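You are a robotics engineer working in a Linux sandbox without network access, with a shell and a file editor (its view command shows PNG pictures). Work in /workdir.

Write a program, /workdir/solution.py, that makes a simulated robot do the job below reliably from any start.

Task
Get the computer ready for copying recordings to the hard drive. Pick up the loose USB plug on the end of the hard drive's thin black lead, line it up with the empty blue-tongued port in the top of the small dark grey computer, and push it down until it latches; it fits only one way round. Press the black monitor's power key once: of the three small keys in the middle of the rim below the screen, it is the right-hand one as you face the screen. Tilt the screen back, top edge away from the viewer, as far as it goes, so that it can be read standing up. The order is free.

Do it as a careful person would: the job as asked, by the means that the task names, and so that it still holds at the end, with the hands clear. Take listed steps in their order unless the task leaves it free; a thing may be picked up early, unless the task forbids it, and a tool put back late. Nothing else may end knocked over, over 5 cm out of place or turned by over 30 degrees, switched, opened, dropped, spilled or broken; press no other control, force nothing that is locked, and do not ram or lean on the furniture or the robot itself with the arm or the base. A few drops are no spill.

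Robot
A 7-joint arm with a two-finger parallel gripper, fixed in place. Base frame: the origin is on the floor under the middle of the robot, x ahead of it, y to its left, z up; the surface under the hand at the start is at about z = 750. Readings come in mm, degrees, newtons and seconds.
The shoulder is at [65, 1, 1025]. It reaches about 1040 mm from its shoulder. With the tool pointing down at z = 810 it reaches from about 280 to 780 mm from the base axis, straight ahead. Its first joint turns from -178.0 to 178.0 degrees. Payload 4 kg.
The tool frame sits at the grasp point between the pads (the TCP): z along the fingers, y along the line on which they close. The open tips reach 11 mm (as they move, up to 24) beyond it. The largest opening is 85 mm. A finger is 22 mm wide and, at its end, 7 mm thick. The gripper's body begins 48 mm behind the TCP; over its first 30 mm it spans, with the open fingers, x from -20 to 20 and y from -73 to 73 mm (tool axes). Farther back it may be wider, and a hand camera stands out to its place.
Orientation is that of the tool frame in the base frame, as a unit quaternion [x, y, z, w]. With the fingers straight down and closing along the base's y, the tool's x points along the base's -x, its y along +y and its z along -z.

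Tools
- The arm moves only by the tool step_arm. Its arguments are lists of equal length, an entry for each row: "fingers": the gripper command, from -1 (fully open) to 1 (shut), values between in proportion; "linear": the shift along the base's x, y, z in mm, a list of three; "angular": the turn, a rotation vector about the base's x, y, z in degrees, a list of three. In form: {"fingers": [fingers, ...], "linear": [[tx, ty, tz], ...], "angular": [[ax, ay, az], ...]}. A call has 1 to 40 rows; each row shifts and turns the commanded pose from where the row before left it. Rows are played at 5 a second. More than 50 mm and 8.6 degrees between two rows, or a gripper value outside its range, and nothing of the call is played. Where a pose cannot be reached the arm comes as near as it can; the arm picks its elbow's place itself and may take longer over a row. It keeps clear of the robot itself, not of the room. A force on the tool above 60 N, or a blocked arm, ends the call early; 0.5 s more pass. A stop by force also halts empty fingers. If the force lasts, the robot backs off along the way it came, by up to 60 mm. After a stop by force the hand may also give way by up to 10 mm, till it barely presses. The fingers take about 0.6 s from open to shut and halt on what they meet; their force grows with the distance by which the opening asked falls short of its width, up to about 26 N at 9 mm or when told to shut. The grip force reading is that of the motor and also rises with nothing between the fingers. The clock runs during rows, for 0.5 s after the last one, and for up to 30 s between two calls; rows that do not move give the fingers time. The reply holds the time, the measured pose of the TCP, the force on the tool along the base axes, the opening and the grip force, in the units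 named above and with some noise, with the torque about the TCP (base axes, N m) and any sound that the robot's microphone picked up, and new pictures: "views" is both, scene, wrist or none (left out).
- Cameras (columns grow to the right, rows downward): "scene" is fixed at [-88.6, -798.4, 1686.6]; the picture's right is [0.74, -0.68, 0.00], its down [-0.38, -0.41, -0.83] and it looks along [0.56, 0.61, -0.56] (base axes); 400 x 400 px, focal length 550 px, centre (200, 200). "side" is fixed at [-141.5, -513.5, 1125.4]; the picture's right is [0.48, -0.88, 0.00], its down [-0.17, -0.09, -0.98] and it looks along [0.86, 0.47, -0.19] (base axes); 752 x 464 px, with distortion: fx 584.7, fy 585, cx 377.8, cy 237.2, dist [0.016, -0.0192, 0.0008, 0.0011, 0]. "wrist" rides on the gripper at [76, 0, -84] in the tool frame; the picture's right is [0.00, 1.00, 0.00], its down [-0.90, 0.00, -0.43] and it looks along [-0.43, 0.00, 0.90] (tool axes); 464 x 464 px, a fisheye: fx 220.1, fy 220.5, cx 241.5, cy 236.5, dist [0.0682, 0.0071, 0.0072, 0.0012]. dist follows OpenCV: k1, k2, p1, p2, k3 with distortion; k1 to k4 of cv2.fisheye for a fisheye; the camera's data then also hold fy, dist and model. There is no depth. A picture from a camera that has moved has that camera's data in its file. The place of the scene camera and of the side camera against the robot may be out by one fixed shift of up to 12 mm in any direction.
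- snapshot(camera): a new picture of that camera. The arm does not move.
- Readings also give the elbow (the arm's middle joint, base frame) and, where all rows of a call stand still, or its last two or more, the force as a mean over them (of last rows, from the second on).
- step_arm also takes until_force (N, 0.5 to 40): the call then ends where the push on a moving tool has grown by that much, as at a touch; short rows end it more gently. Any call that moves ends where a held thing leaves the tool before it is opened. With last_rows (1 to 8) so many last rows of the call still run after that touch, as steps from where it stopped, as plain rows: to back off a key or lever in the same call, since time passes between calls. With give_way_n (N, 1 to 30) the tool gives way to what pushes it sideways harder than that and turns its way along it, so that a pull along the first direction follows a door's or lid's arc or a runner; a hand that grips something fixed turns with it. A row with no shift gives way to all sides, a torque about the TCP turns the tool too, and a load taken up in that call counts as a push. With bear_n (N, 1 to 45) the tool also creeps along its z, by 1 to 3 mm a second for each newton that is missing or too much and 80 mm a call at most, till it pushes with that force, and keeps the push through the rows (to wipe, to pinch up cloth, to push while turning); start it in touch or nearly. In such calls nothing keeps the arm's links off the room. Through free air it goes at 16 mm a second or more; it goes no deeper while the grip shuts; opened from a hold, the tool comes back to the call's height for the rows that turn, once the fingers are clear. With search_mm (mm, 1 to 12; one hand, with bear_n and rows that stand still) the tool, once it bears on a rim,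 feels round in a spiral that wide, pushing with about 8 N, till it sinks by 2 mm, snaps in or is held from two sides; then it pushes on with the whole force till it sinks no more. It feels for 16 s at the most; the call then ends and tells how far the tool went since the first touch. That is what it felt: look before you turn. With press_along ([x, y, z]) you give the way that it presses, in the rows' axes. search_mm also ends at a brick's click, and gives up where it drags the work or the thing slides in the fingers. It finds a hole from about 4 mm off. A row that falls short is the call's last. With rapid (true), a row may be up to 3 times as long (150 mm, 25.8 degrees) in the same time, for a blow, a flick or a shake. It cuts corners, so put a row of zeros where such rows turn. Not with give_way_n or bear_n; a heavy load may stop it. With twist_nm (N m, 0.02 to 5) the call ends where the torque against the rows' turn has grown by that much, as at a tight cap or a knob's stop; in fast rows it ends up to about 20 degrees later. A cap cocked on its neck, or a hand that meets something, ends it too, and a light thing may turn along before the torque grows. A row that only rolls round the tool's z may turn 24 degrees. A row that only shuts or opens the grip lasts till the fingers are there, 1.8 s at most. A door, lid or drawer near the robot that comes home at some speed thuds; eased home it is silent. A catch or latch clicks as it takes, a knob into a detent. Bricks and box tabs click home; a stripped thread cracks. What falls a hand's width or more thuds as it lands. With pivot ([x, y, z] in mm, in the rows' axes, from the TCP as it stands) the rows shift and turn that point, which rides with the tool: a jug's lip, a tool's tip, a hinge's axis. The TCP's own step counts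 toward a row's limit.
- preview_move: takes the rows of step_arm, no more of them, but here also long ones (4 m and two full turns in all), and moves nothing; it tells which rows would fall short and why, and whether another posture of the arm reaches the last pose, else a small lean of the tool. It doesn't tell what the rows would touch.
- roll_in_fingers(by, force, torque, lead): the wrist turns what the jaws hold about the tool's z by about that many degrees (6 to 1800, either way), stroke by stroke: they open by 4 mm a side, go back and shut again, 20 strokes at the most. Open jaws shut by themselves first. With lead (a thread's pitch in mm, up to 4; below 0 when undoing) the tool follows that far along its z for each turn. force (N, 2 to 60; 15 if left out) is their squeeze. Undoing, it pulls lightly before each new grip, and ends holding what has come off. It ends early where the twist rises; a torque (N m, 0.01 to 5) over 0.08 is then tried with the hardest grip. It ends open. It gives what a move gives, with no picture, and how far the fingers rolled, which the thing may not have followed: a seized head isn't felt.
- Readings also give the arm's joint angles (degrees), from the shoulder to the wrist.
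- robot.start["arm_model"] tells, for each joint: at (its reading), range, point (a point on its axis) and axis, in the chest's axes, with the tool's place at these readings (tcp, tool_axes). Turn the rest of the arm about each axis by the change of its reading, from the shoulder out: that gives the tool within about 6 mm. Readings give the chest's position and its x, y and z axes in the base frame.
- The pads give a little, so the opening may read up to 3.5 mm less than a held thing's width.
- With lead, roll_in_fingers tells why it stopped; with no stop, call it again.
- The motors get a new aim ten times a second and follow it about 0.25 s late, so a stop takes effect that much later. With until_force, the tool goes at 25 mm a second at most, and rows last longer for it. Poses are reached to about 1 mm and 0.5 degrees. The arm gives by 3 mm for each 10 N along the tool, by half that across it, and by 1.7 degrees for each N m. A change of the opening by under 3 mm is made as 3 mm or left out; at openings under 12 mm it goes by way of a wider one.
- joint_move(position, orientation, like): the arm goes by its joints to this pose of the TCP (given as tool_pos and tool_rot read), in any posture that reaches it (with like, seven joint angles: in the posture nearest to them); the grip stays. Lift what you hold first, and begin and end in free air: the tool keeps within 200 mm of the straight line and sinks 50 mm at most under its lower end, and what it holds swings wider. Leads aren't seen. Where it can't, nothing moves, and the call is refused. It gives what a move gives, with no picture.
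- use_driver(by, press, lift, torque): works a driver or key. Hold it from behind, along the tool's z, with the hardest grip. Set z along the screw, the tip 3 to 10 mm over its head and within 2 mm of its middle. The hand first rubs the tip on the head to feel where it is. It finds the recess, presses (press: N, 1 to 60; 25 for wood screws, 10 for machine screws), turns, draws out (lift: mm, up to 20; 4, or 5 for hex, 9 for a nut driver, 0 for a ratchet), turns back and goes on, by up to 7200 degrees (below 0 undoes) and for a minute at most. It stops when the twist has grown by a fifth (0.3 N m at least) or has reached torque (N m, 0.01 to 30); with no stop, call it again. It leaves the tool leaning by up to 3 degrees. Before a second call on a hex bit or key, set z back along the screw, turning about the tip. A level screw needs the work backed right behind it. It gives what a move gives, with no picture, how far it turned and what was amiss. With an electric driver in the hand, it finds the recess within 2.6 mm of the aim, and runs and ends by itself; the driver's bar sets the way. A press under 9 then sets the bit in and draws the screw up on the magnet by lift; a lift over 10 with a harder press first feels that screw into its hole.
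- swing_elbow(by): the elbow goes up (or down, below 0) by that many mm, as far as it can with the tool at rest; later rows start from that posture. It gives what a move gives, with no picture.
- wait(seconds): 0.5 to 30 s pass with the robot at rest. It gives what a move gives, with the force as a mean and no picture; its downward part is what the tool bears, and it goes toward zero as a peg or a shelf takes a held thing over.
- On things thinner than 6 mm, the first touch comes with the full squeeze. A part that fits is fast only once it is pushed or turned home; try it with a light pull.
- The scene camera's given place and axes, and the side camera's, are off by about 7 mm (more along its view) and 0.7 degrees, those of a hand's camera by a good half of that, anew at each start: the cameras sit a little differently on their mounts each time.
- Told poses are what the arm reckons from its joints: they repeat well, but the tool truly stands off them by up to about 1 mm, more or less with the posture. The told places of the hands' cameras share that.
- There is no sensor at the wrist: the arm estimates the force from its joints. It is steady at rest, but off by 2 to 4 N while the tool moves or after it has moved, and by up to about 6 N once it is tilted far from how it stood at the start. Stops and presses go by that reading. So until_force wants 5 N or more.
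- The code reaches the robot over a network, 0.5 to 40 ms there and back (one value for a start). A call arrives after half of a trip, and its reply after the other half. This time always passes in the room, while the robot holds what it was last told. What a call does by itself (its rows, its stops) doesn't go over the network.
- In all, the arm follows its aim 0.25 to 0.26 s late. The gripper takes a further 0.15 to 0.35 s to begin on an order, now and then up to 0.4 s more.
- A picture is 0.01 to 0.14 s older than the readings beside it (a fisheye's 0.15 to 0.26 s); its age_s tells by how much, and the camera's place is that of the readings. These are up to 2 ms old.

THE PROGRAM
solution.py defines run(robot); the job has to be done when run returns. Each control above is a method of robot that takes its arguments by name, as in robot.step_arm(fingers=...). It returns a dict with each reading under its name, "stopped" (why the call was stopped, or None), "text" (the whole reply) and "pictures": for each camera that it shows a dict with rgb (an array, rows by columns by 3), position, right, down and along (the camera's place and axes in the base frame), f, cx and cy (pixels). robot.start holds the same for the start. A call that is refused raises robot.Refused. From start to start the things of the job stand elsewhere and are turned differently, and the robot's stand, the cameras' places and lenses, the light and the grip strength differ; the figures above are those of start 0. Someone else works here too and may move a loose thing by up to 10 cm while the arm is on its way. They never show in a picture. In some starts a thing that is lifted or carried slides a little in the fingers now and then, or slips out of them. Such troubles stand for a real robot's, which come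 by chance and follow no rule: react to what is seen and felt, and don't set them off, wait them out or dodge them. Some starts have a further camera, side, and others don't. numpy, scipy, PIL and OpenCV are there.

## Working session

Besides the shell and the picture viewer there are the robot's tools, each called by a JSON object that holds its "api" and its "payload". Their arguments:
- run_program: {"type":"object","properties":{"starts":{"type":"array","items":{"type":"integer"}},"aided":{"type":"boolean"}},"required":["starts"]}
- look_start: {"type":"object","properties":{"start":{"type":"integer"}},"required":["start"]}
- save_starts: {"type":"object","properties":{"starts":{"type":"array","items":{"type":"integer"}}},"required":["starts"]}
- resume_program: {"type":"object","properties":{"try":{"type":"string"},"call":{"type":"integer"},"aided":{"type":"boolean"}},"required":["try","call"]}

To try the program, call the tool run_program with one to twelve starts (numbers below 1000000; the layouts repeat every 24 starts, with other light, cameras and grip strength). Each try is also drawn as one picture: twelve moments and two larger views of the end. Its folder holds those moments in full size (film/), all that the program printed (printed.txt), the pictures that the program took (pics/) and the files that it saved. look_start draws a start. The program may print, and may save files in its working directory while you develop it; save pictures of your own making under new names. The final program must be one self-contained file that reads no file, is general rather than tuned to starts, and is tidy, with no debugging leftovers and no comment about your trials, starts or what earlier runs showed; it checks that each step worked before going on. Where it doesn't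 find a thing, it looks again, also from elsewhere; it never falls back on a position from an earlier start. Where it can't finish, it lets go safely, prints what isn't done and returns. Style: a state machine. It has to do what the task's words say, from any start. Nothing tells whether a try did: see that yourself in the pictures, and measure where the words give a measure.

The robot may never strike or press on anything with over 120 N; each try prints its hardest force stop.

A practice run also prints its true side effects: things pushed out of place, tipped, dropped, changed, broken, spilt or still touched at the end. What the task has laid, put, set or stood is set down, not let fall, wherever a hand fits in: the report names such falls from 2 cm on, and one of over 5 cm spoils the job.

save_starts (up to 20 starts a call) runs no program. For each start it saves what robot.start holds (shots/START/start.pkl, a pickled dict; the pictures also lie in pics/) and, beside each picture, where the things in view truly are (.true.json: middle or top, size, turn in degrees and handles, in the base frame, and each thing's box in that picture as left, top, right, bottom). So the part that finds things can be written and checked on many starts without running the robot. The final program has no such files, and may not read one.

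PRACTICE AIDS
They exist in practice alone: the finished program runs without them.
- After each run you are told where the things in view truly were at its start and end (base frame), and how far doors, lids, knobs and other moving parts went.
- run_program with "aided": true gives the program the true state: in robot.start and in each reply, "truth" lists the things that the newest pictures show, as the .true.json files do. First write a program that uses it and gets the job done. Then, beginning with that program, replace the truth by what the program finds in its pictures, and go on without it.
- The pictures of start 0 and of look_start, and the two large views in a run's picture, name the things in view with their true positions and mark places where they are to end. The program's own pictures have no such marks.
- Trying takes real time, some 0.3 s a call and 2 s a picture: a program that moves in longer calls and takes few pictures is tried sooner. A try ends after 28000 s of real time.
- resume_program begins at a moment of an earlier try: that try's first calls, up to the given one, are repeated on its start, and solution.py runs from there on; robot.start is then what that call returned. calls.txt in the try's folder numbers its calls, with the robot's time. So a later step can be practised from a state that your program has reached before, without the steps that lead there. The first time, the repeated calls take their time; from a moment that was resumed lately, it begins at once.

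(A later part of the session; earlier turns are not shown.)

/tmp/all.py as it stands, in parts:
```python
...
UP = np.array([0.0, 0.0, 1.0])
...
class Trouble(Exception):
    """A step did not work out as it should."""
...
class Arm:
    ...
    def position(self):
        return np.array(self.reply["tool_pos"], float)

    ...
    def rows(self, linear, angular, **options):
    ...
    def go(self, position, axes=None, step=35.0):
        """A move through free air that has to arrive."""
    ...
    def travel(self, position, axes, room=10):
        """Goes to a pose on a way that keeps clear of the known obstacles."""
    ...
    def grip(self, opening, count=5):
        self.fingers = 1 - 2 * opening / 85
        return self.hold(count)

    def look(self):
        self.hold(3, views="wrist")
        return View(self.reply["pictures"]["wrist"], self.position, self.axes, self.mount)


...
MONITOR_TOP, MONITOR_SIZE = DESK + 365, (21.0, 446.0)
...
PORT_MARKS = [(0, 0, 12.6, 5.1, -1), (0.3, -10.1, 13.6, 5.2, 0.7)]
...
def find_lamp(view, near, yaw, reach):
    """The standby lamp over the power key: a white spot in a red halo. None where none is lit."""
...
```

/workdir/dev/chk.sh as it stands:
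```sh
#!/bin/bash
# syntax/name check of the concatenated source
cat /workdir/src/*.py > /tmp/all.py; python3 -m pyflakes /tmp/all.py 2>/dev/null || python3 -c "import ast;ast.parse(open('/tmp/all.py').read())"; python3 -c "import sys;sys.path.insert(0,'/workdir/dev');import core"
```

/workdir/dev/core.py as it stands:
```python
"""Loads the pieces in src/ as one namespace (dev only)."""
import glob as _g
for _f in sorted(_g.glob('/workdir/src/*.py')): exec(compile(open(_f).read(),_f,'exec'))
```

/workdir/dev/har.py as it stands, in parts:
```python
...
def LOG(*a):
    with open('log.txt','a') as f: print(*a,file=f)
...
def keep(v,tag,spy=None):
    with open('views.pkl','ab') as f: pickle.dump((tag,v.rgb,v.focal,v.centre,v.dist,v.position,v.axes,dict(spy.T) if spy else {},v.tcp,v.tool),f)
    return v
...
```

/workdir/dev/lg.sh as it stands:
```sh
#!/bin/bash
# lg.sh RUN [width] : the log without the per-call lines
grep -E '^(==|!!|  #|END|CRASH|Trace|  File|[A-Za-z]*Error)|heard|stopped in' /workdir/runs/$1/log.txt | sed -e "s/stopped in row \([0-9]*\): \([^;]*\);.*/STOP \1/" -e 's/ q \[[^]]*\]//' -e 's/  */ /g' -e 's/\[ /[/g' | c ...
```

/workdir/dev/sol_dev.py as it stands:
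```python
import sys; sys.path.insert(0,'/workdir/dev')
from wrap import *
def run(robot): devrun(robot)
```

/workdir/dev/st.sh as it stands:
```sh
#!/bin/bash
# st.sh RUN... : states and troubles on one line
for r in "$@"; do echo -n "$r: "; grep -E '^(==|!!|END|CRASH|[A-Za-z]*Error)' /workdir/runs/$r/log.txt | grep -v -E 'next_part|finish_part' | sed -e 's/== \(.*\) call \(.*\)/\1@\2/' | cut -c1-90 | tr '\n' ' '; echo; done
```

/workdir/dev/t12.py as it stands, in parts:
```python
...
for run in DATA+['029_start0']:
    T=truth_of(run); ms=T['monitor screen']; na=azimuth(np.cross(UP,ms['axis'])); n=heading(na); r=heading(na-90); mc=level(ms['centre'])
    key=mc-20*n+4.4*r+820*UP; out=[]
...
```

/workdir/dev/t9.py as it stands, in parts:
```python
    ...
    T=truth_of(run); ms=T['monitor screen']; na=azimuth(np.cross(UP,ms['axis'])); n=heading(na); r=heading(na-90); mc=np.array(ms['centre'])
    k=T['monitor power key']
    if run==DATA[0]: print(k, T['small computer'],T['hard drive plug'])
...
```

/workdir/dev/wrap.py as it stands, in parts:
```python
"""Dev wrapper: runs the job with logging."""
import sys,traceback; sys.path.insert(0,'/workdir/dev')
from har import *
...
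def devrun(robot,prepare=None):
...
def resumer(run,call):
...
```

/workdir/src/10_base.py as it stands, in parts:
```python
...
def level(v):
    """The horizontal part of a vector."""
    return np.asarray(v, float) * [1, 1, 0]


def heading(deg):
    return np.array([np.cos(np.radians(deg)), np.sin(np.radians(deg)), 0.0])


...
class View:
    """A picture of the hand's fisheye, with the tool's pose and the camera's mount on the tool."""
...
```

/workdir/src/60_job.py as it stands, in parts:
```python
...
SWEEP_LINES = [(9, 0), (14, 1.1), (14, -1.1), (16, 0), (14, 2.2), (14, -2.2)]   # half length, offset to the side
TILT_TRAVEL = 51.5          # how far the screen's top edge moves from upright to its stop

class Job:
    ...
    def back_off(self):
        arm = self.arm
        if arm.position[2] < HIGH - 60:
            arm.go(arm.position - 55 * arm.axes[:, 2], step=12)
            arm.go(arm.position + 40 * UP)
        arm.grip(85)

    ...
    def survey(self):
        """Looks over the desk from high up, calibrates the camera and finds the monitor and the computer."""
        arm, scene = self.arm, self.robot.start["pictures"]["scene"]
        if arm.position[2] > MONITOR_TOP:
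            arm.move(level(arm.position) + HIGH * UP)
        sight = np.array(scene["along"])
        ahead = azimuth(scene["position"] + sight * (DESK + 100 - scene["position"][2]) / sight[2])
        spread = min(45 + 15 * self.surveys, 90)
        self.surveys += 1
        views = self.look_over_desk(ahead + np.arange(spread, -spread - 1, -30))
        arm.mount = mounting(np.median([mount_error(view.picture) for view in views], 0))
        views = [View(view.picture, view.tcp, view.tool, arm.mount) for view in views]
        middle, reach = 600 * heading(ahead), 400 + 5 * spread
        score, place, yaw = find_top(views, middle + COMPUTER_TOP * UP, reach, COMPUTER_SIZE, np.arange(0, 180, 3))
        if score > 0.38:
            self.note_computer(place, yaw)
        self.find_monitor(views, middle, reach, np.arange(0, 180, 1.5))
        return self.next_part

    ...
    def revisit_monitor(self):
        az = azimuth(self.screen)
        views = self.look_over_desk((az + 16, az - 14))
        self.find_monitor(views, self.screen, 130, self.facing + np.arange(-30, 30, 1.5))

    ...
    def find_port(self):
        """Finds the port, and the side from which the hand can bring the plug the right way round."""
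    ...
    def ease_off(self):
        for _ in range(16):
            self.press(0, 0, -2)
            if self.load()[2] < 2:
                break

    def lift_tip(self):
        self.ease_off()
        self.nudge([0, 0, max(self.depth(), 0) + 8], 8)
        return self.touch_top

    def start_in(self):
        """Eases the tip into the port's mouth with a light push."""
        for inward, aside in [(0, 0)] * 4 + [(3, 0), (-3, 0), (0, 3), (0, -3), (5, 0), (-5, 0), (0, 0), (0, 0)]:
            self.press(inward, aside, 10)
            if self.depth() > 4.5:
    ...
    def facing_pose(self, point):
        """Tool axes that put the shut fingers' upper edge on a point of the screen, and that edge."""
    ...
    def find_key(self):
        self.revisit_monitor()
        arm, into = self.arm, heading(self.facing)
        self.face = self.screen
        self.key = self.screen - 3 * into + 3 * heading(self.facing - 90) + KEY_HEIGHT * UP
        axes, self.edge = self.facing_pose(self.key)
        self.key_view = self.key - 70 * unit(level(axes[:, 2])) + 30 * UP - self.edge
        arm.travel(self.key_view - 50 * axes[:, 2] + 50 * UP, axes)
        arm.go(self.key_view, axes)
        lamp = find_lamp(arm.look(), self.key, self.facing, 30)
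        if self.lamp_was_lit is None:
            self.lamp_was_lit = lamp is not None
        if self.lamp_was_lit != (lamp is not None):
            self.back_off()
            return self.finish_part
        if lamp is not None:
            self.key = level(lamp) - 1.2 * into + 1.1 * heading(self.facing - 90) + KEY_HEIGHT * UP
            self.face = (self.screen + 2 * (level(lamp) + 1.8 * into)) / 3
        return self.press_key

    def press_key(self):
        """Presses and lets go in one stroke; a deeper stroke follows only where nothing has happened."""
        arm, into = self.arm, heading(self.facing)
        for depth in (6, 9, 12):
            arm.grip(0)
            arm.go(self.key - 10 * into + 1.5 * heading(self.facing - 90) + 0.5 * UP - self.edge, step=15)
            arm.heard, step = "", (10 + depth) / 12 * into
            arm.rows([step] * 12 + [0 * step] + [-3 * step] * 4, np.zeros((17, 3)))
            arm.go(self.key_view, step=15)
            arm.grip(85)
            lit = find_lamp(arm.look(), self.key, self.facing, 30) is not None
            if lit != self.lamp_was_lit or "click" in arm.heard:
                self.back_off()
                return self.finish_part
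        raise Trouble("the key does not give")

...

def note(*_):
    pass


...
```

View /workdir/view/a.png

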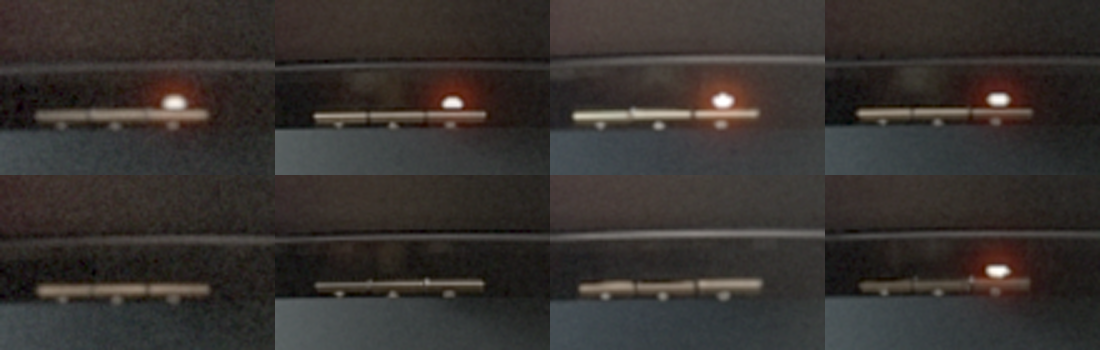

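```bash
cd /workdir
cat > solution.py <<'E'
import sys; sys.path.insert(0,'/workdir/dev')
from wrap import *
from core import *
def prep(job):
    resumer('040_start10',109)(job); a=job.arm; j=job
    def exp():
        a.aim=a.position,a.axes
        into=heading(j.facing); a.grip(0)
        a.go(j.key-5*into+1.5*heading(j.facing-90)+.5*UP-j.edge,step=15); F0=a.force
        def rep(c):
            T={t['name']:t for t in a.reply.get('truth',[])}
            v=View(a.reply['pictures']['wrist'],a.position,a.axes,a.mount); keep(v,'k')
            e=a.position+j.edge-j.key
            LOG('  #',c,'e',np.array([e@into,e@heading(j.facing-90),e[2]]),'F',round((F0-a.force)@into,1),round((a.force-F0)[2],1),'key',T.get('monitor power key',{}).get('now'),T.get('monitor screen',{}).get('now'),a.heard,find_lamp(v,j.key,j.facing,30) is not None); a.heard=''
        c=-5
        for d in [1]*15+[-1.5]*7:
            c+=d; a.rows([d/2*into]*2+[0*into]*3,np.zeros((5,3)),views='wrist'); rep(c)
    return exp
def run(robot): devrun(robot,prep)
E
```

```text
(no output)
```

{"api": "resume_program", "payload": {"try": "040_start10", "call": 109, "aided": true}}

```text
start 10: the program ran to its end; ended at 239 s after 24 calls; force stops 0; side effects: none; picture: runs/041_start10/film.png
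truly, at the start (base frame, mm): hard drive plug middle [442.0, -159.0, 757.0], turned 33.0 degrees; small computer middle [933.0, 89.0, 815.0], turned 179.0 degrees; monitor power key middle [621.0, -348.0, 820.0], slid to -0.0 (shut 0.0, open 1.0); monitor screen middle [636.0, -334.0, 962.0], turned to 0.0 degrees (shut -15.0, open 4.0); tuner display middle [516.0, -295.0, 800.0], turned to -0.0 degrees (shut -150.0, open 150.0); monitor dimmer key middle [599.0, -312.0, 820.0], slid to -0.0 (shut 0.0, open 1.0); pliers handle middle [433.0, -278.0, 758.0], turned to -0.0 degrees (shut 0.0, open 62.0); clip tuner middle [513.0, -304.0, 774.0], turned -26.0 degrees; side cutting pliers middle [352.0, -279.0, 757.0], turned -90.0 degrees; mahogany ukulele c string tuning peg middle [460.0, -318.0, 768.0], turned to -0.0 degrees (shut 0.0, open 360.0); mahogany ukulele g string tuning peg middle [445.0, -349.0, 776.0], turned to -0.0 degrees (shut 0.0, open 360.0); medium white string offcut middle [422.0, -297.0, 752.0]; monitor brighter key middle [610.0, -330.0, 820.0], slid to -0.0 (shut 0.0, open 1.0); long white string offcut middle [314.0, -342.0, 754.0]; medium white string offcut middle [336.0, -358.0, 756.0]; hard drive lead middle [540.0, -27.0, 753.0]
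truly, at the end (base frame, mm): hard drive plug middle [959.0, 158.0, 891.0], turned 179.0 degrees; small computer middle [933.0, 89.0, 815.0], turned 179.0 degrees; monitor power key middle [628.0, -344.0, 816.0], slid to -0.0 (shut 0.0, open 1.0); monitor screen middle [634.0, -335.0, 960.0], turned to 4.0 degrees (shut -15.0, open 4.0); monitor brighter key middle [617.0, -326.0, 816.0], slid to -0.0 (shut 0.0, open 1.0); monitor dimmer key middle [606.0, -308.0, 816.0], slid to -0.0 (shut 0.0, open 1.0); monitor middle [661.0, -320.0, 844.0], turned -60.0 degrees; tuner display middle [516.0, -295.0, 800.0], turned to -0.0 degrees (shut -150.0, open 150.0); clip tuner middle [514.0, -304.0, 774.0], turned -26.0 degrees; mahogany ukulele c string tuning peg middle [460.0, -318.0, 768.0], turned to -0.0 degrees (shut 0.0, open 360.0); mahogany ukulele g string tuning peg middle [445.0, -348.0, 776.0], turned to -0.0 degrees (shut 0.0, open 360.0); nail clipper lever middle [437.0, -393.0, 768.0], turned to -0.0 degrees (shut 0.0, open 28.0); nail clipper middle [436.0, -387.0, 756.0], turned -80.0 degrees; red-dot string sleeve middle [440.0, -453.0, 752.0], its own corners [[434.0, -401.0, 752.0], [387.0, -466.0, 752.0], [446.0, -506.0, 752.0], [493.0, -439.0, 752.0]], 100% lying open; pliers handle middle [433.0, -278.0, 758.0], turned to -0.0 degrees (shut 0.0, open 62.0); medium white string offcut middle [422.0, -297.0, 752.0]
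truly, parts that move: monitor power key slides from 0 (shut) to 1 (open) mm: -0 at the start, -0 to 1 on the way, -0 at the end; monitor screen turns from -15 (shut) to 4 (open) degrees: 0 at the start, 0 to 4 on the way, 4 at the end; tuner display turns from -150 (shut) to 150 (open) degrees: -0 at the start, -0 to -0 on the way, -0 at the end; monitor dimmer key slides from 0 (shut) to 1 (open) mm: -0 at the start, -0 to -0 on the way, -0 at the end; pliers handle turns from 0 (shut) to 62 (open) degrees: -0 at the start, -0 to -0 on the way, -0 at the end; mahogany ukulele c string tuning peg turns from 0 (shut) to 360 (open) degrees: -0 at the start, -0 to -0 on the way, -0 at the end; mahogany ukulele g string tuning peg turns from 0 (shut) to 360 (open) degrees: -0 at the start, -0 to -0 on the way, -0 at the end; monitor brighter key slides from 0 (shut) to 1 (open) mm: -0 at the start, -0 to -0 on the way, -0 at the end
END ['the power key is not pressed', 'the screen is not tilted back']
```

```bash
cd /workdir && dev/lg.sh 041_start10 | grep -v step_
```

```text
== exp call 0
 # -4 e [-4.5 1.8 -0. ] F -0.1 -0.1 key -0.0 0.0 True
 # -3 e [-2.9 1.5 0.2] F 0.4 -0.9 key -0.0 0.1 True
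 # -2 e [-2.3 1.8 -0.1] F 1.6 -0.5 key 0.6 0.1 False
 # -1 e [-1.4 1.9 -0.1] F 2.8 -0.7 key 1.0 0.2 heard: click False
 # 0 e [-1.3 1.8 -0.1] F 3.6 -0.9 key 1.0 0.2 False
 # 1 e [-1. 1.8 -0.2] F 4.0 -0.8 key 1.0 0.3 False
 # 2 e [-0.6 1.7 -0.5] F 5.2 -1.1 key 1.0 0.6 False
 # 3 e [-0.4 1.7 -0.5] F 5.4 -1.0 key 1.0 0.6 False
 # 4 e [-0.1 1.6 -0.5] F 5.8 -1.1 key 1.0 0.7 False
 # 5 e [0.9 1.6 -0.8] F 5.9 -0.9 key 1.0 1.3 False
 # 6 e [2. 1.6 -1.3] F 6.1 -1.1 key 1.0 1.8 False
 # 7 e [2.6 1.6 -1.5] F 6.4 -1.0 key 1.0 2.1 False
 # 8 e [3.9 1.4 -1.8] F 6.5 -1.4 key 1.0 2.8 False
 # 9 e [4.8 1.2 -2. ] F 6.7 -1.6 key 1.0 3.3 False
 # 10 e [5.8 1.1 -2.2] F 6.2 -1.5 key 1.0 3.8 False
 # 8.5 e [6.7 0.6 0.2] F 4.6 -1.5 key 0.7 4.0 heard: click, click, click True
 # 7.0 e [6.7 0.3 0.7] F 2.5 -0.8 key 0.4 4.0 True
 # 5.5 e [6.1 0.3 -0. ] F 0.8 -1.5 key -0.0 4.0 False
 # 4.0 e [4.7 0.5 0.2] F 0.3 -2.1 key -0.0 4.0 False
 # 2.5 e [3.3 0.4 0.2] F 0.0 -2.3 key -0.0 4.0 False
 # 1.0 e [1.9 0.6 0.2] F 0.3 -2.2 key -0.0 4.0 False
 # -0.5 e [0.4 0.5 0.4] F -0.0 -2.2 key -0.0 4.0 False
END ['the power key is not pressed', 'the screen is not tilted back']
```

```bash
cd /workdir
python3 - <<'E'
J='src/60_job.py'; s=open(J).read()
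i=s.index('    def press_key('); k=s.index('def note(')
s=s[:i]+'''    def feel_rim(self):
        """Touches the bare rim beside the keys lightly, to learn just how far off it is."""
        arm, into = self.arm, heading(self.facing)
        beside = self.key + 26 * heading(self.facing - 90) + 2 * UP - self.edge
        arm.grip(0)
        arm.go(beside - 9 * into, step=15)
        forces = []
        for _ in range(22):
            arm.rows([0.5 * into] * 2 + [0 * into] * 2, np.zeros((4, 3)))
            forces.append(-arm.force @ into)
            note("rim", (arm.position - beside) @ into, forces[-1])
            if len(forces) > 2 and forces[-1] > np.median(forces) + 2.5:
                self.key = self.key + ((arm.position - beside) @ into - KEY_RISE) * into
                self.face = level(self.key) + KEY_RISE * into
                arm.rows([-5 * into] * 3, np.zeros((3, 3)))
                return self.press_key
        raise Trouble("the rim is not where it was seen")

    def press_key(self):
        """Presses and lets go in one brisk stroke, too light to turn the screen on its hinge."""
        arm, into = self.arm, heading(self.facing)
        front = self.key + 1.5 * heading(self.facing - 90) - self.edge
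        arm.go(front - 10 * into, step=10)
        arm.go(front - 5 * into, step=2)
        arm.heard, step = "", ((front - arm.position) @ into + KEY_STROKE) / 2 * into
        arm.rows([step] * 2 + [0 * step] * 2 + [-2 * step] * 2, np.zeros((6, 3)))
        arm.go(self.key_view, step=15)
        arm.grip(85)
        if self.lamp_was_lit == (find_lamp(arm.look(), self.key, self.facing, 30) is not None):
            raise Trouble("the lamp has not changed")
        self.back_off()
        return self.finish_part

    def push_screen(self):
        """Pushes the top of the rim back until the hinge is felt at its stop, and no harder."""
        if self.face is None:
            self.revisit_monitor()
            self.face = self.screen
        arm, into = self.arm, heading(self.facing)
        rim = self.face + (MONITOR_TOP - 11) * UP
        axes, edge = self.facing_pose(rim)
        arm.travel(rim - 90 * into + 40 * UP - edge, axes)
        arm.grip(0)
        arm.go(rim - 28 * into - edge, axes, 20)
        arm.go(rim - 20 * into - edge, axes, 3)
        idle, drag, gone = arm.force, [], -20
        for _ in range(36):
            step = (2.0 if gone < TILT_TRAVEL - 16 else 0.7) * into
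            arm.rows([step] * 3 + [0 * step] * 2, np.zeros((5, 3)))
            gone, force = (arm.position + edge - rim) @ into, (idle - arm.force) @ into
            note("tilt", gone, force, arm.position[2] + edge[2])
            at_stop = gone > TILT_TRAVEL - 5 and force > np.median(drag[-6:] or [6]) + 3
            if at_stop or force > 16 or gone > TILT_TRAVEL + 8:
                break
            drag += [force] * (force > 4)
        arm.rows([-1.5 * into] * 14, np.zeros((14, 3)))
        if not at_stop:
            raise Trouble("the screen's stop was not felt")
        self.back_off()
        return self.finish_part


'''+s[k:]
s=s.replace('''            self.face = (self.screen + 2 * (level(lamp) + 1.8 * into)) / 3
        return self.press_key''','''        return self.feel_rim''').replace('''        self.face = self.screen
        self.key = self.screen - 3''','''        self.key = self.screen - 3''')
s=s.replace('''TILT_TRAVEL = 51.5 ''','''KEY_RISE, KEY_STROKE = 4.0, 4.0     # how far the key stands out of the rim, and how far the finger aims beyond it
TILT_TRAVEL = 51.5 ''')
s=s.replace("drag += [force] * (force > 4)","""if force > 4:
                drag.append(force)""")
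open(J,'w').write(s)
E
dev/chk.sh
cat > solution.py <<'E'
import sys; sys.path.insert(0,'/workdir/dev')
from wrap import *
from core import *
def prep(job):
    resumer('040_start10',109)(job); job.arm.aim=job.arm.position,job.arm.axes
    return job.feel_rim
def run(robot): devrun(robot,prep)
E
```

```text
(no output)
```

{"api": "resume_program", "payload": {"try": "040_start10", "call": 109, "aided": true}}

```text
start 10: the program ran to its end; ended at 283 s after 52 calls; force stops 0; side effects: none; picture: runs/042_start10/film.png
truly, at the start (base frame, mm): hard drive plug middle [442.0, -159.0, 757.0], turned 33.0 degrees; small computer middle [933.0, 89.0, 815.0], turned 179.0 degrees; monitor power key middle [621.0, -348.0, 820.0], slid to -0.0 (shut 0.0, open 1.0); monitor screen middle [636.0, -334.0, 962.0], turned to 0.0 degrees (shut -15.0, open 4.0); tuner display middle [516.0, -295.0, 800.0], turned to -0.0 degrees (shut -150.0, open 150.0); monitor dimmer key middle [599.0, -312.0, 820.0], slid to -0.0 (shut 0.0, open 1.0); pliers handle middle [433.0, -278.0, 758.0], turned to -0.0 degrees (shut 0.0, open 62.0); clip tuner middle [513.0, -304.0, 774.0], turned -26.0 degrees; side cutting pliers middle [352.0, -279.0, 757.0], turned -90.0 degrees; mahogany ukulele c string tuning peg middle [460.0, -318.0, 768.0], turned to -0.0 degrees (shut 0.0, open 360.0); mahogany ukulele g string tuning peg middle [445.0, -349.0, 776.0], turned to -0.0 degrees (shut 0.0, open 360.0); medium white string offcut middle [422.0, -297.0, 752.0]; monitor brighter key middle [610.0, -330.0, 820.0], slid to -0.0 (shut 0.0, open 1.0); long white string offcut middle [314.0, -342.0, 754.0]; medium white string offcut middle [336.0, -358.0,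 756.0]; hard drive lead middle [540.0, -27.0, 753.0]
truly, at the end (base frame, mm): hard drive plug middle [959.0, 158.0, 891.0], turned 179.0 degrees; small computer middle [933.0, 89.0, 815.0], turned 179.0 degrees; monitor screen middle [648.0, -328.0, 968.0], turned to -15.0 degrees (shut -15.0, open 4.0)
truly, parts that move: monitor power key slides from 0 (shut) to 1 (open) mm: -0 at the start, -0 to -0 on the way, -0 at the end; monitor screen turns from -15 (shut) to 4 (open) degrees: 0 at the start, -15 to 0.2 on the way, -15 at the end; tuner display turns from -150 (shut) to 150 (open) degrees: -0 at the start, -0 to -0 on the way, -0 at the end; monitor dimmer key slides from 0 (shut) to 1 (open) mm: -0 at the start, -0 to -0 on the way, -0 at the end; pliers handle turns from 0 (shut) to 62 (open) degrees: -0 at the start, -0 to -0 on the way, -0 at the end; mahogany ukulele c string tuning peg turns from 0 (shut) to 360 (open) degrees: -0 at the start, -0 to -0 on the way, -0 at the end; mahogany ukulele g string tuning peg turns from 0 (shut) to 360 (open) degrees: -0 at the start, -0 to -0 on the way, -0 at the end; monitor brighter key slides from 0 (shut) to 1 (open) mm: -0 at the start, -0 to -0 on the way, -0 at the end
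END []
```

```bash
cd /workdir && cat > dev/kt.sh <<'E'
#!/bin/bash
# kt.sh RUN : key and tilt summary
L=/workdir/runs/$1/log.txt
echo -n "$1 rim "; grep '# rim' $L | awk '{printf "%.1f:%.1f ",$3,$4}' | rev | cut -d' ' -f1-6 | rev; grep -o "heard: click.*'" $L; grep '# find_lamp' $L | tr '\n' ' '; echo -n " tilt "; grep '# tilt ' $L | awk '{printf "%.0f:%.1f ",$3,$4}'; echo
E
chmod +x dev/kt.sh; dev/kt.sh 042_start10; dev/st.sh 042_start10
```

```text
042_start10 rim heard: click'
  # find_lamp None  tilt -14:0.1 -8:1.0 -2:1.4 -0:7.8 3:10.5 10:11.3 16:9.9 22:9.8 28:8.7 34:8.4 40:8.7 42:8.6 44:9.4 47:9.0 49:9.2 51:9.4 51:11.0 52:12.5 
042_start10: feel_rim@0 press_key@13 push_screen@22 withdraw@49 END [] dev/kt.sh: line 4: rev: command not found
dev/kt.sh: line 4: rev: command not found
```

```bash
cd /workdir && cat > dev/kt.sh <<'E'
#!/bin/bash
# kt.sh RUN.. : key and tilt summary
for r in "$@"; do L=/workdir/runs/$r/log.txt
echo -n "$r drop $(grep -B1 '== start_in' $L | grep nudge | tail -1 | sed 's/.*nudge \(\[[^]]*\]\).*/\1/' | tr -s ' ') rim "; grep '# rim' $L | tail -${N:-3} | awk '{printf "%.1f:%.1f ",$3,$4}'; echo -n $(grep -o "heard: click.*'" $L) ; echo -n " lamp $(grep '# find_lamp' $L | tail -1 | cut -c15-) tilt "; grep '# tilt ' $L | tail -4 | awk '{printf "%.1f:%.1f ",$3,$4}'; echo; done
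E
N=12 dev/kt.sh 042_start10; sed -n '/== press_key/,/== finish/p' runs/042_start10/log.txt | cut -c1-90
```

```text
042_start10 drop  rim -7.5:-0.3 -6.6:0.6 -6.1:0.6 -5.2:0.9 -3.8:0.2 -2.3:0.4 -2.3:0.5 -1.0:0.6 -0.6:2.9 -0.5:3.1 heard: click' lamp None tilt 48.7:9.2 50.7:9.4 51.1:11.0 51.9:12.5 
== press_key call 13
14 step_ 220.3 [587.7, -369.1, 823.7] F [-1.3, 3.6, 1.6] o 0.0 20.8 q [-63, 64, -6, 75, -6
15 step_ 221.4 [592.4, -366.7, 821.8] F [-2.3, 3.2, -0.2] o 0.0 20.8 q [-62, 64, -6, 74, -
16 step_ 223.1 [584.3, -371.3, 823.0] F [-2.6, 2.6, -0.6] o 0.0 20.5 q [-63, 64, -6, 74, -
17 step_ 224.8 [540.8, -400.0, 852.4] F [-1.5, 2.1, -1.0] o 0.0 20.5 q [-67, 61, -3, 74, -
18 step_ 227.1 [540.0, -400.3, 851.9] F [-1.9, 2.1, -1.4] o 85.2 0.1 q [-67, 61, -3, 74, -
19 step_ 228.2 [540.0, -400.3, 851.9] F [-1.9, 2.2, -1.4] o 85.2 0.0 q [-67, 61, -3, 74, -
  # plug [959.0, 158.0, 891.0] [868.0, 914.0] in tool [ 354.7 -267.3  539.9]
  # find_lamp None
20 step_ 229.7 [498.7, -424.5, 879.2] F [-2.2, 3.0, 1.0] o 85.2 0.1 q [-71, 59, -2, 72, -5
21 step_ 230.6 [498.2, -423.9, 919.5] F [-2.6, 3.0, -1.7] o 85.2 0.1 q [-71, 56, -2, 72, -
22 step_ 232.1 [498.4, -423.9, 919.3] F [-2.7, 2.9, -1.8] o 85.2 0.1 q [-71, 56, -2, 72, -
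== finish_part call 22
```

```bash
cd /workdir && python3 - <<'E'
def sub(path,a,b,cnt=1):
    s=open(path).read(); assert a in s,(path,a[:60]); open(path,'w').write(s.replace(a,b,cnt))
J='src/60_job.py'
sub(J,'KEY_RISE, KEY_STROKE = 4.0, 4.0','KEY_RISE, KEY_STROKE = 2.3, 3.5')
sub(J,'''        self.ease_off()
        self.arm.grip(35)
        self.trail = []
        self.back_off()
        self.arm.look()
        return''','''        self.ease_off()
        self.arm.grip(35)
        self.trail = []
        self.back_off()
        if find_port(self.arm.look(), self.port, [self.port_yaw], 6, PORT_MARKS, 0.5)[0] > 0.87:
            self.hint = self.port
            raise Trouble("the port is empty again")
        return''')
E
dev/chk.sh; cp dev/sol_dev.py solution.py
```

```text
(no output)
```

{"api": "run_program", "payload": {"starts": [1,5,9,17,18,22,23,20], "aided": true}}

```text
start 1: the program ran to its end; ended at 287 s after 165 calls; force stops 0; side effects: none; picture: runs/043_start1/film.png
truly, at the start (base frame, mm): hard drive plug middle [442.0, -159.0, 757.0], turned 33.0 degrees; small computer middle [895.0, 124.0, 815.0], turned -179.0 degrees; monitor screen middle [636.0, -334.0, 962.0], turned to 0.0 degrees (shut -15.0, open 4.0); long white string offcut middle [314.0, -342.0, 754.0]; long white string offcut middle [282.0, -443.0, 755.0]; torn plain string sleeve middle [298.0, -419.0, 752.0], its own corners [[246.0, -384.0, 752.0], [258.0, -467.0, 752.0], [340.0, -471.0, 752.0], [343.0, -364.0, 752.0]], 100% lying open; felt pick middle [251.0, -479.0, 754.0], turned -90.0 degrees; side cutting pliers middle [352.0, -279.0, 757.0], turned -90.0 degrees; medium old black string middle [307.0, -488.0, 753.0]; peach-dot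 string sleeve middle [338.0, -448.0, 752.0], its own corners [[284.0, -407.0, 752.0], [299.0, -504.0, 752.0], [394.0, -490.0, 752.0], [376.0, -390.0, 752.0]], 100% lying open; opened string packet middle [366.0, -414.0, 755.0], turned -52.0 degrees; long old black string middle [349.0, -465.0, 757.0]; mahogany ukulele g string middle [366.0, -566.0, 818.0], slid to 0.0 (shut 0.0, open 3.0); mahogany ukulele c string middle [376.0, -571.0, 818.0], slid to 0.0 (shut 0.0, open 3.0)
truly, at the end (base frame, mm): hard drive plug middle [918.0, 194.0, 891.0], turned -179.0 degrees; small computer middle [895.0, 124.0, 815.0], turned -179.0 degrees; monitor power key middle [602.0, -360.0, 836.0], slid to -0.0 (shut 0.0, open 1.0); monitor screen middle [648.0, -328.0, 968.0], turned to -15.0 degrees (shut -15.0, open 4.0)
truly, parts that move: monitor screen turns from -15 (shut) to 4 (open) degrees: 0 at the start, -15 to 0.2 on the way, -15 at the end; mahogany ukulele g string slides from 0 (shut) to 3 (open) mm: 0 at the start, 0 to 0 on the way, 0 at the end; mahogany ukulele c string slides from 0 (shut) to 3 (open) mm: 0 at the start, 0 to 0 on the way, 0 at the end; tuner display turns from -150 (shut) to 150 (open) degrees: -0 at the start, -0 to -0 on the way, -0 at the end; computer power button slides from 0 (shut) to 2 (open) mm: -0 at the start, -0 to -0 on the way, -0 at the end; capo lever turns from 0 (shut) to -24 (open) degrees: 0 at the start, 0 to 0 on the way, 0 at the end; spruce ukulele e string tuning peg turns from 0 (shut) to 360 (open) degrees: 0 at the start, 0 to 0 on the way, 0 at the end; pliers handle turns from 0 (shut) to 62 (open) degrees: -0 at the start, -0 to -0 on the way, -0 at the end
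END []

start 5: the program ran to its end; ended at 1319 s after 659 calls; force stops 0; side effects: none; picture: runs/043_start5/film.png
truly, at the start (base frame, mm): hard drive plug middle [442.0, -209.0, 757.0], turned 33.0 degrees; small computer middle [851.0, 60.0, 815.0], turned 178.0 degrees; monitor screen middle [636.0, -384.0, 962.0], turned to 0.0 degrees (shut -15.0, open 4.0)
truly, at the end (base frame, mm): hard drive plug middle [492.0, 109.0, 758.0], turned -138.0 degrees; small computer middle [851.0, 60.0, 815.0], turned 178.0 degrees; monitor power key middle [602.0, -411.0, 836.0], slid to -0.0 (shut 0.0, open 1.0); monitor screen middle [649.0, -378.0, 968.0], turned to -15.0 degrees (shut -15.0, open 4.0)
truly, parts that move: monitor screen turns from -15 (shut) to 4 (open) degrees: 0 at the start, -15 to 0.3 on the way, -15 at the end; computer power button slides from 0 (shut) to 2 (open) mm: -0 at the start, -0 to -0 on the way, -0 at the end; capo lever turns from 0 (shut) to -24 (open) degrees: 0 at the start, 0 to 0 on the way, 0 at the end; spruce ukulele e string tuning peg turns from 0 (shut) to 360 (open) degrees: 0 at the start, 0 to 0 on the way, 0 at the end; pliers handle turns from 0 (shut) to 62 (open) degrees: -0 at the start, -0 to -0 on the way, -0 at the end; tuner display turns from -150 (shut) to 150 (open) degrees: -0 at the start, -0 to -0 on the way, -0 at the end; mahogany ukulele c string tuning peg turns from 0 (shut) to 360 (open) degrees: -0 at the start, -0 to -0 on the way, -0 at the end; mahogany ukulele g string tuning peg turns from 0 (shut) to 360 (open) degrees: -0 at the start, -0 to -0 on the way, -0 at the end
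push_home the plug does not latch
seek_plug the plug is not in sight
seek_plug the plug is not in sight
seek_plug the plug is not in sight
seek_plug the plug is not in sight
seek_plug the plug is not in sight
seek_plug the plug is not in sight
seek_plug the plug is not in sight
END ['the plug is not latched in its port']

start 9: the program ran to its end; ended at 316 s after 172 calls; force stops 0; side effects: none; picture: runs/043_start9/film.png
truly, at the start (base frame, mm): hard drive plug middle [442.0, -159.0, 757.0], turned 33.0 degrees; small computer middle [886.0, 126.0, 815.0], turned -82.0 degrees; monitor screen middle [636.0, -334.0, 962.0], turned to 0.0 degrees (shut -15.0, open 4.0); side cutting pliers middle [353.0, -279.0, 757.0], turned -90.0 degrees
truly, at the end (base frame, mm): hard drive plug middle [814.0, 141.0, 891.0], turned -82.0 degrees; small computer middle [886.0, 126.0, 815.0], turned -82.0 degrees; monitor screen middle [648.0, -327.0, 968.0], turned to -15.0 degrees (shut -15.0, open 4.0)
truly, parts that move: monitor screen turns from -15 (shut) to 4 (open) degrees: 0 at the start, -15 to 0.3 on the way, -15 at the end; computer power button slides from 0 (shut) to 2 (open) mm: -0 at the start, -0 to -0 on the way, -0 at the end; capo lever turns from 0 (shut) to -24 (open) degrees: 0 at the start, 0 to 0 on the way, 0 at the end; spruce ukulele g string tuning peg turns from 0 (shut) to 360 (open) degrees: -0 at the start, -0 to -0 on the way, -0 at the end; spruce ukulele e string tuning peg turns from 0 (shut) to 360 (open) degrees: 0 at the start, 0 to 0 on the way, 0 at the end; pliers handle turns from 0 (shut) to 62 (open) degrees: -0 at the start, -0 to -0 on the way, -0 at the end; tuner display turns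 from -150 (shut) to 150 (open) degrees: -0 at the start, -0 to -0 on the way, -0 at the end; mahogany ukulele c string tuning peg turns from 0 (shut) to 360 (open) degrees: -0 at the start, -0 to -0 on the way, -0 at the end
END []

start 17: the program ran to its end; ended at 311 s after 169 calls; force stops 0; side effects: none; picture: runs/043_start17/film.png
truly, at the start (base frame, mm): hard drive plug middle [442.0, -159.0, 757.0], turned 33.0 degrees; small computer middle [898.0, 94.0, 815.0], turned -74.0 degrees; monitor screen middle [636.0, -334.0, 962.0], turned to 0.0 degrees (shut -15.0, open 4.0); hard drive lead middle [540.0, -27.0, 753.0]; tuner display middle [516.0, -295.0, 800.0], turned to -0.0 degrees (shut -150.0, open 150.0); pliers handle middle [433.0, -278.0, 758.0], turned to -0.0 degrees (shut 0.0, open 62.0); clip tuner middle [513.0, -304.0, 774.0], turned -26.0 degrees; side cutting pliers middle [352.0, -279.0, 757.0], turned -90.0 degrees; mahogany ukulele c string tuning peg middle [460.0, -318.0, 768.0], turned to -0.0 degrees (shut 0.0, open 360.0); tuner clip lever middle [510.0, -309.0, 761.0], turned to -3.3 degrees (shut -3.0, open 20.0); mahogany ukulele g string tuning peg middle [445.0, -349.0, 776.0], turned to -0.0 degrees (shut 0.0, open 360.0); external hard drive middle [690.0, -25.0, 758.0], turned -90.0 degrees; monitor middle [660.0, -320.0, 844.0], turned -59.0 degrees; mahogany ukulele e string tuning peg middle [536.0, -355.0, 767.0], turned to -0.0 degrees (shut 0.0, open 360.0); mahogany ukulele a string tuning peg middle [521.0, -386.0, 776.0], turned to -0.0 degrees (shut 0.0, open 360.0)
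truly, at the end (base frame, mm): hard drive plug middle [823.0, 100.0, 891.0], turned -74.0 degrees; small computer middle [898.0, 94.0, 815.0], turned -74.0 degrees; monitor screen middle [648.0, -328.0, 968.0], turned to -15.0 degrees (shut -15.0, open 4.0)
truly, parts that move: monitor screen turns from -15 (shut) to 4 (open) degrees: 0 at the start, -15 to 0.3 on the way, -15 at the end; tuner display turns from -150 (shut) to 150 (open) degrees: -0 at the start, -0 to -0 on the way, -0 at the end; pliers handle turns from 0 (shut) to 62 (open) degrees: -0 at the start, -0 to -0 on the way, -0 at the end; mahogany ukulele c string tuning peg turns from 0 (shut) to 360 (open) degrees: -0 at the start, -0 to -0 on the way, -0 at the end; tuner clip lever turns from -3 (shut) to 20 (open) degrees: -3.3 at the start, -3.3 to -3.3 on the way, -3.3 at the end; mahogany ukulele g string tuning peg turns from 0 (shut) to 360 (open) degrees: -0 at the start, -0 to -0 on the way, -0 at the end; mahogany ukulele e string tuning peg turns from 0 (shut) to 360 (open) degrees: -0 at the start, -0 to -0 on the way, -0 at the end; mahogany ukulele a string tuning peg turns from 0 (shut) to 360 (open) degrees: -0 at the start, -0 to -0 on the way, -0 at the end
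END []

start 18: the program ran to its end; ended at 310 s after 168 calls; force stops 0; side effects: none; picture: runs/043_start18/film.png
truly, at the start (base frame, mm): hard drive plug middle [442.0, 41.0, 757.0], turned 33.0 degrees; small computer middle [810.0, 333.0, 815.0], turned -92.0 degrees; monitor power key middle [621.0, -148.0, 820.0], slid to -0.0 (shut 0.0, open 1.0); monitor screen middle [636.0, -134.0, 962.0], turned to 0.0 degrees (shut -15.0, open 4.0)
truly, at the end (base frame, mm): hard drive plug middle [742.0, 360.0, 891.0], turned -92.0 degrees; small computer middle [810.0, 333.0, 815.0], turned -92.0 degrees; monitor power key middle [602.0, -160.0, 836.0], slid to -0.0 (shut 0.0, open 1.0); monitor screen middle [648.0, -128.0, 968.0], turned to -15.0 degrees (shut -15.0, open 4.0); monitor dimmer key middle [580.0, -124.0, 836.0], slid to -0.0 (shut 0.0, open 1.0)
truly, parts that move: monitor power key slides from 0 (shut) to 1 (open) mm: -0 at the start, -0 to -0 on the way, -0 at the end; monitor screen turns from -15 (shut) to 4 (open) degrees: 0 at the start, -15 to 0.2 on the way, -15 at the end; monitor brighter key slides from 0 (shut) to 1 (open) mm: -0 at the start, -0 to -0 on the way, -0 at the end; monitor dimmer key slides from 0 (shut) to 1 (open) mm: -0 at the start, -0 to -0 on the way, -0 at the end; computer power button slides from 0 (shut) to 2 (open) mm: -0 at the start, -0 to -0 on the way, -0 at the end; capo lever turns from 0 (shut) to -24 (open) degrees: 0 at the start, 0 to 0 on the way, 0 at the end; spruce ukulele c string tuning peg turns from 0 (shut) to 360 (open) degrees: -0 at the start, -0 to -0 on the way, -0 at the end; spruce ukulele g string tuning peg turns from 0 (shut) to 360 (open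) degrees: -0 at the start, -0 to -0 on the way, -0 at the end
END []

start 22: the program ran to its end; ended at 641 s after 304 calls; force stops 0; side effects: none; picture: runs/043_start22/film.png
truly, at the start (base frame, mm): hard drive plug middle [442.0, -159.0, 757.0], turned 33.0 degrees; small computer middle [775.0, 121.0, 815.0], turned -88.0 degrees; monitor power key middle [621.0, -348.0, 820.0], slid to -0.0 (shut 0.0, open 1.0); monitor screen middle [636.0, -334.0, 962.0], turned to 0.0 degrees (shut -15.0, open 4.0); hard drive lead middle [540.0, -27.0, 753.0]; external hard drive middle [690.0, -25.0, 758.0], turned -90.0 degrees; video plug middle [838.0, 53.0, 895.0], turned -88.0 degrees
truly, at the end (base frame, mm): hard drive plug middle [704.0, 143.0, 891.0], turned -88.0 degrees; small computer middle [775.0, 121.0, 815.0], turned -88.0 degrees; monitor power key middle [601.0, -360.0, 836.0], slid to -0.0 (shut 0.0, open 1.0); monitor screen middle [648.0, -327.0, 968.0], turned to -15.0 degrees (shut -15.0, open 4.0)
truly, parts that move: monitor power key slides from 0 (shut) to 1 (open) mm: -0 at the start, -0 to -0 on the way, -0 at the end; monitor screen turns from -15 (shut) to 4 (open) degrees: 0 at the start, -15 to 0.2 on the way, -15 at the end; computer power button slides from 0 (shut) to 2 (open) mm: -0 at the start, -0 to -0 on the way, -0 at the end; monitor dimmer key slides from 0 (shut) to 1 (open) mm: -0 at the start, -0 to -0 on the way, -0 at the end; monitor brighter key slides from 0 (shut) to 1 (open) mm: -0 at the start, -0 to -0 on the way, -0 at the end; tuner display turns from -150 (shut) to 150 (open) degrees: -0 at the start, -0 to -0 on the way, -0 at the end; capo lever turns from 0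 (shut) to -24 (open) degrees: 0 at the start, 0 to 0 on the way, 0 at the end; spruce ukulele c string tuning peg turns from 0 (shut) to 360 (open) degrees: -0 at the start, -0 to -0 on the way, -0 at the end
seek_plug the plug is not in sight
seek_plug the plug is not in sight
END []

start 23: the program ran to its end; ended at 291 s after 163 calls; force stops 0; side effects: none; picture: runs/043_start23/film.png
truly, at the start (base frame, mm): hard drive plug middle [200.0, -495.0, 757.0], turned -12.0 degrees; small computer middle [688.0, -568.0, 815.0], turned -141.0 degrees; monitor power key middle [193.0, -756.0, 820.0], slid to -0.0 (shut 0.0, open 1.0); monitor screen middle [214.0, -757.0, 962.0], turned to 0.0 degrees (shut -15.0, open 4.0); side cutting pliers middle [52.0, -517.0, 757.0], turned -135.0 degrees; long white string offcut middle [-20.0, -534.0, 754.0]; pliers handle middle [110.0, -574.0, 758.0], turned to -0.0 degrees (shut 0.0, open 62.0); tuner power button middle [133.0, -645.0, 795.0], slid to -0.0 (shut 0.0, open 1.0); mahogany ukulele g string tuning peg middle [68.0, -632.0, 776.0], turned to -0.0 degrees (shut 0.0, open 360.0); tuner display middle [157.0, -644.0, 800.0], turned to -0.0 degrees (shut -150.0, open 150.0); mahogany ukulele c string tuning peg middle [101.0, -621.0, 768.0], turned to -0.0 degrees (shut 0.0, open 360.0); torn plain string sleeve middle [-86.0, -577.0, 752.0], its own corners [[-97.0, -516.0, 752.0], [-148.0, -583.0, 752.0], [-93.0, -644.0, 752.0], [-15.0, -570.0, 752.0]], 100% lying open; string packet flap middle [18.0, -629.0, 756.0], turned to 0.0 degrees (shut 0.0, open 88.0); clip tuner middle [148.0, -648.0, 774.0], turned -71.0 degrees; opened string packet middle [-34.0, -623.0, 755.0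], turned -97.0 degrees; nail clipper lever middle [31.0, -658.0, 768.0], turned to -0.0 degrees (shut 0.0, open 28.0)
truly, at the end (base frame, mm): hard drive plug middle [664.0, -498.0, 891.0], turned -141.0 degrees; small computer middle [688.0, -568.0, 815.0], turned -141.0 degrees; monitor power key middle [171.0, -751.0, 836.0], slid to -0.0 (shut 0.0, open 1.0); monitor screen middle [227.0, -761.0, 968.0], turned to -15.0 degrees (shut -15.0, open 4.0)
truly, parts that move: monitor power key slides from 0 (shut) to 1 (open) mm: -0 at the start, -0 to -0 on the way, -0 at the end; monitor screen turns from -15 (shut) to 4 (open) degrees: 0 at the start, -15 to 0.3 on the way, -15 at the end; pliers handle turns from 0 (shut) to 62 (open) degrees: -0 at the start, -0 to -0 on the way, -0 at the end; tuner power button slides from 0 (shut) to 1 (open) mm: -0 at the start, -0 to -0 on the way, -0 at the end; mahogany ukulele g string tuning peg turns from 0 (shut) to 360 (open) degrees: -0 at the start, -0 to -0 on the way, -0 at the end; tuner display turns from -150 (shut) to 150 (open) degrees: -0 at the start, -0 to -0 on the way, -0 at the end; mahogany ukulele c string tuning peg turns from 0 (shut) to 360 (open) degrees: -0 at the start, -0 to -0 on the way, -0 at the end; string packet flap turns from 0 (shut) to 88 (open) degrees: 0 at the start, 0 to 0 on the way, 0 at the end
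END []

start 20: the program ran to its end; ended at 1191 s after 515 calls; force stops 0; side effects: none; picture: runs/043_start20/film.png
truly, at the start (base frame, mm): hard drive plug middle [442.0, -159.0, 757.0], turned 33.0 degrees; small computer middle [916.0, 160.0, 815.0], turned -165.0 degrees; monitor screen middle [636.0, -334.0, 962.0], turned to 0.0 degrees (shut -15.0, open 4.0); side cutting pliers middle [352.0, -279.0, 757.0], turned -90.0 degrees
truly, at the end (base frame, mm): hard drive plug middle [442.0, -159.0, 757.0], turned 33.0 degrees; small computer middle [916.0, 160.0, 815.0], turned -165.0 degrees; monitor screen middle [648.0, -327.0, 968.0], turned to -15.0 degrees (shut -15.0, open 4.0)
truly, parts that move: monitor screen turns from -15 (shut) to 4 (open) degrees: 0 at the start, -15 to 0.2 on the way, -15 at the end; tuner display turns from -150 (shut) to 150 (open) degrees: -0 at the start, -0 to -0 on the way, -0 at the end; computer power button slides from 0 (shut) to 2 (open) mm: -0 at the start, -0 to -0 on the way, -0 at the end; capo lever turns from 0 (shut) to -24 (open) degrees: 0 at the start, 0 to 0 on the way, 0 at the end; spruce ukulele e string tuning peg turns from 0 (shut) to 360 (open) degrees: 0 at the start, 0 to 0 on the way, 0 at the end; pliers handle turns from 0 (shut) to 62 (open) degrees: -0 at the start, -0 to -0 on the way, -0 at the end; mahogany ukulele c string tuning peg turns from 0 (shut) to 360 (open) degrees: -0 at the start, -0 to -0 on the way, -0 at the end; mahogany ukulele g string tuning peg turns from 0 (shut) to 360 (open) degrees: -0 at the start, -0 to -0 on the way, -0 at the end
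seek_plug the plug is not in sight
seek_plug the plug is not in sight
seek_plug the plug is not in sight
seek_plug the plug is not in sight
seek_plug the plug is not in sight
seek_plug the plug is not in sight
seek_plug the plug is not in sight
seek_plug the plug is not in sight
END ['the plug is not latched in its port']
```

```bash
cd /workdir && dev/st.sh $(cd runs; ls -d 043_*) | sed -E 's/@[0-9]+//g; s/survey find_port seek_plug choose_spot shift_plug view_plug/../; s/find_key feel_rim press_key push_screen withdraw/../' && dev/kt.sh $(cd runs; ls -d 043_*)
```

```text
043_start1: .. grip_faces bring_plug touch_top sweep start_in push_home let_go .. END [] 
043_start17: .. grip_width bring_plug touch_top sweep start_in push_home let_go .. END [] 
043_start18: .. grip_width bring_plug touch_top sweep start_in push_home let_go .. END [] 
043_start20: survey find_port seek_plug !! seek_plug the plug is not in sight recover find_port seek_plug !! seek_plug the plug is not in sight recover find_port seek_plug !! seek_plug the plug is not in sight recover find_port seek_plug !! seek_plug the plug is not in sight recover find_port seek_plug !! seek_plug the plug is not in sight recover find_port seek_plug !! seek_plug the plug is not in sight recover find_port seek_plug !! seek_plug the plug is not in sight recover find_port seek_plug !! seek_plug the plug is not in sight recover .. END ['the plug is not latched in its port'] 
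043_start22: survey find_port seek_plug !! seek_plug the plug is not in sight recover find_port seek_plug !! seek_plug the plug is not in sight recover find_port seek_plug choose_spot shift_plug view_plug grip_width bring_plug touch_top sweep start_in push_home let_go .. END [] 
043_start23: .. grip_width bring_plug touch_top sweep start_in push_home let_go .. END [] 
043_start5: .. grip_faces bring_plug touch_top sweep lift_tip touch_top sweep lift_tip touch_top sweep start_in lift_tip touch_top sweep start_in lift_tip touch_top sweep start_in push_home !! push_home the plug does not latch recover find_port seek_plug !! seek_plug the plug is not in sight recover find_port seek_plug !! seek_plug the plug is not in sight recover find_port seek_plug !! seek_plug the plug is not in sight recover find_port seek_plug !! seek_plug the plug is not in sight recover find_port seek_plug !! seek_plug the plug is not in sight recover find_port seek_plug !! seek_plug the plug is not in sight recover find_port seek_plug !! seek_plug the plug is not in sight recover .. END ['the plug is not latched in its port'] 
043_start9: .. grip_width bring_plug touch_top sweep start_in push_home let_go .. END [] 
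043_start1 drop [-2.8 -0.3 -2.7] rim 1.9:-2.1 2.1:-0.3 2.3:1.2 heard: click' lamp None tilt 48.3:6.0 50.5:6.2 50.8:10.5 51.9:11.3 
043_start17 drop [-2.7 0.1 -2.6] rim 0.8:3.6 0.9:5.2 1.1:6.5 heard: click' lamp None tilt 46.7:6.8 48.5:6.7 50.6:8.2 50.7:11.2 
043_start18 drop [-1. -0.3 -2.4] rim 1.2:2.0 1.5:3.3 1.6:5.1 heard: click' lamp None tilt 49.3:6.6 51.5:5.8 53.2:7.8 53.4:10.5 
043_start20 drop  rim 0.8:0.2 1.0:1.4 1.2:2.7 heard: click' lamp None tilt 45.7:7.3 48.0:8.1 49.9:7.0 50.0:10.6 
043_start22 drop [-2.9 -0. -1.2] rim -1.6:3.2 -0.4:3.1 -0.2:5.0 heard: click' lamp None tilt 46.3:7.2 48.6:7.9 50.0:7.8 50.2:12.0 
043_start23 drop [-3.8 -0.3 -0.9] rim -0.9:-0.0 -0.8:1.8 -0.7:4.0 heard: click' lamp None tilt 47.2:7.1 49.8:7.1 50.6:9.0 50.9:10.6 
043_start5 drop [ 4.3 -1.4 -2.7] rim 2.0:0.3 2.0:1.6 2.2:2.1 heard: click' lamp None tilt 49.1:8.8 50.5:9.4 50.8:11.2 52.4:13.5 
043_start9 drop [-3.6 -0.3 -3.5] rim 0.6:1.1 0.8:2.9 1.0:4.6 heard: click' lamp None tilt 48.4:8.0 50.2:8.3 50.6:10.2 52.1:11.3 
```

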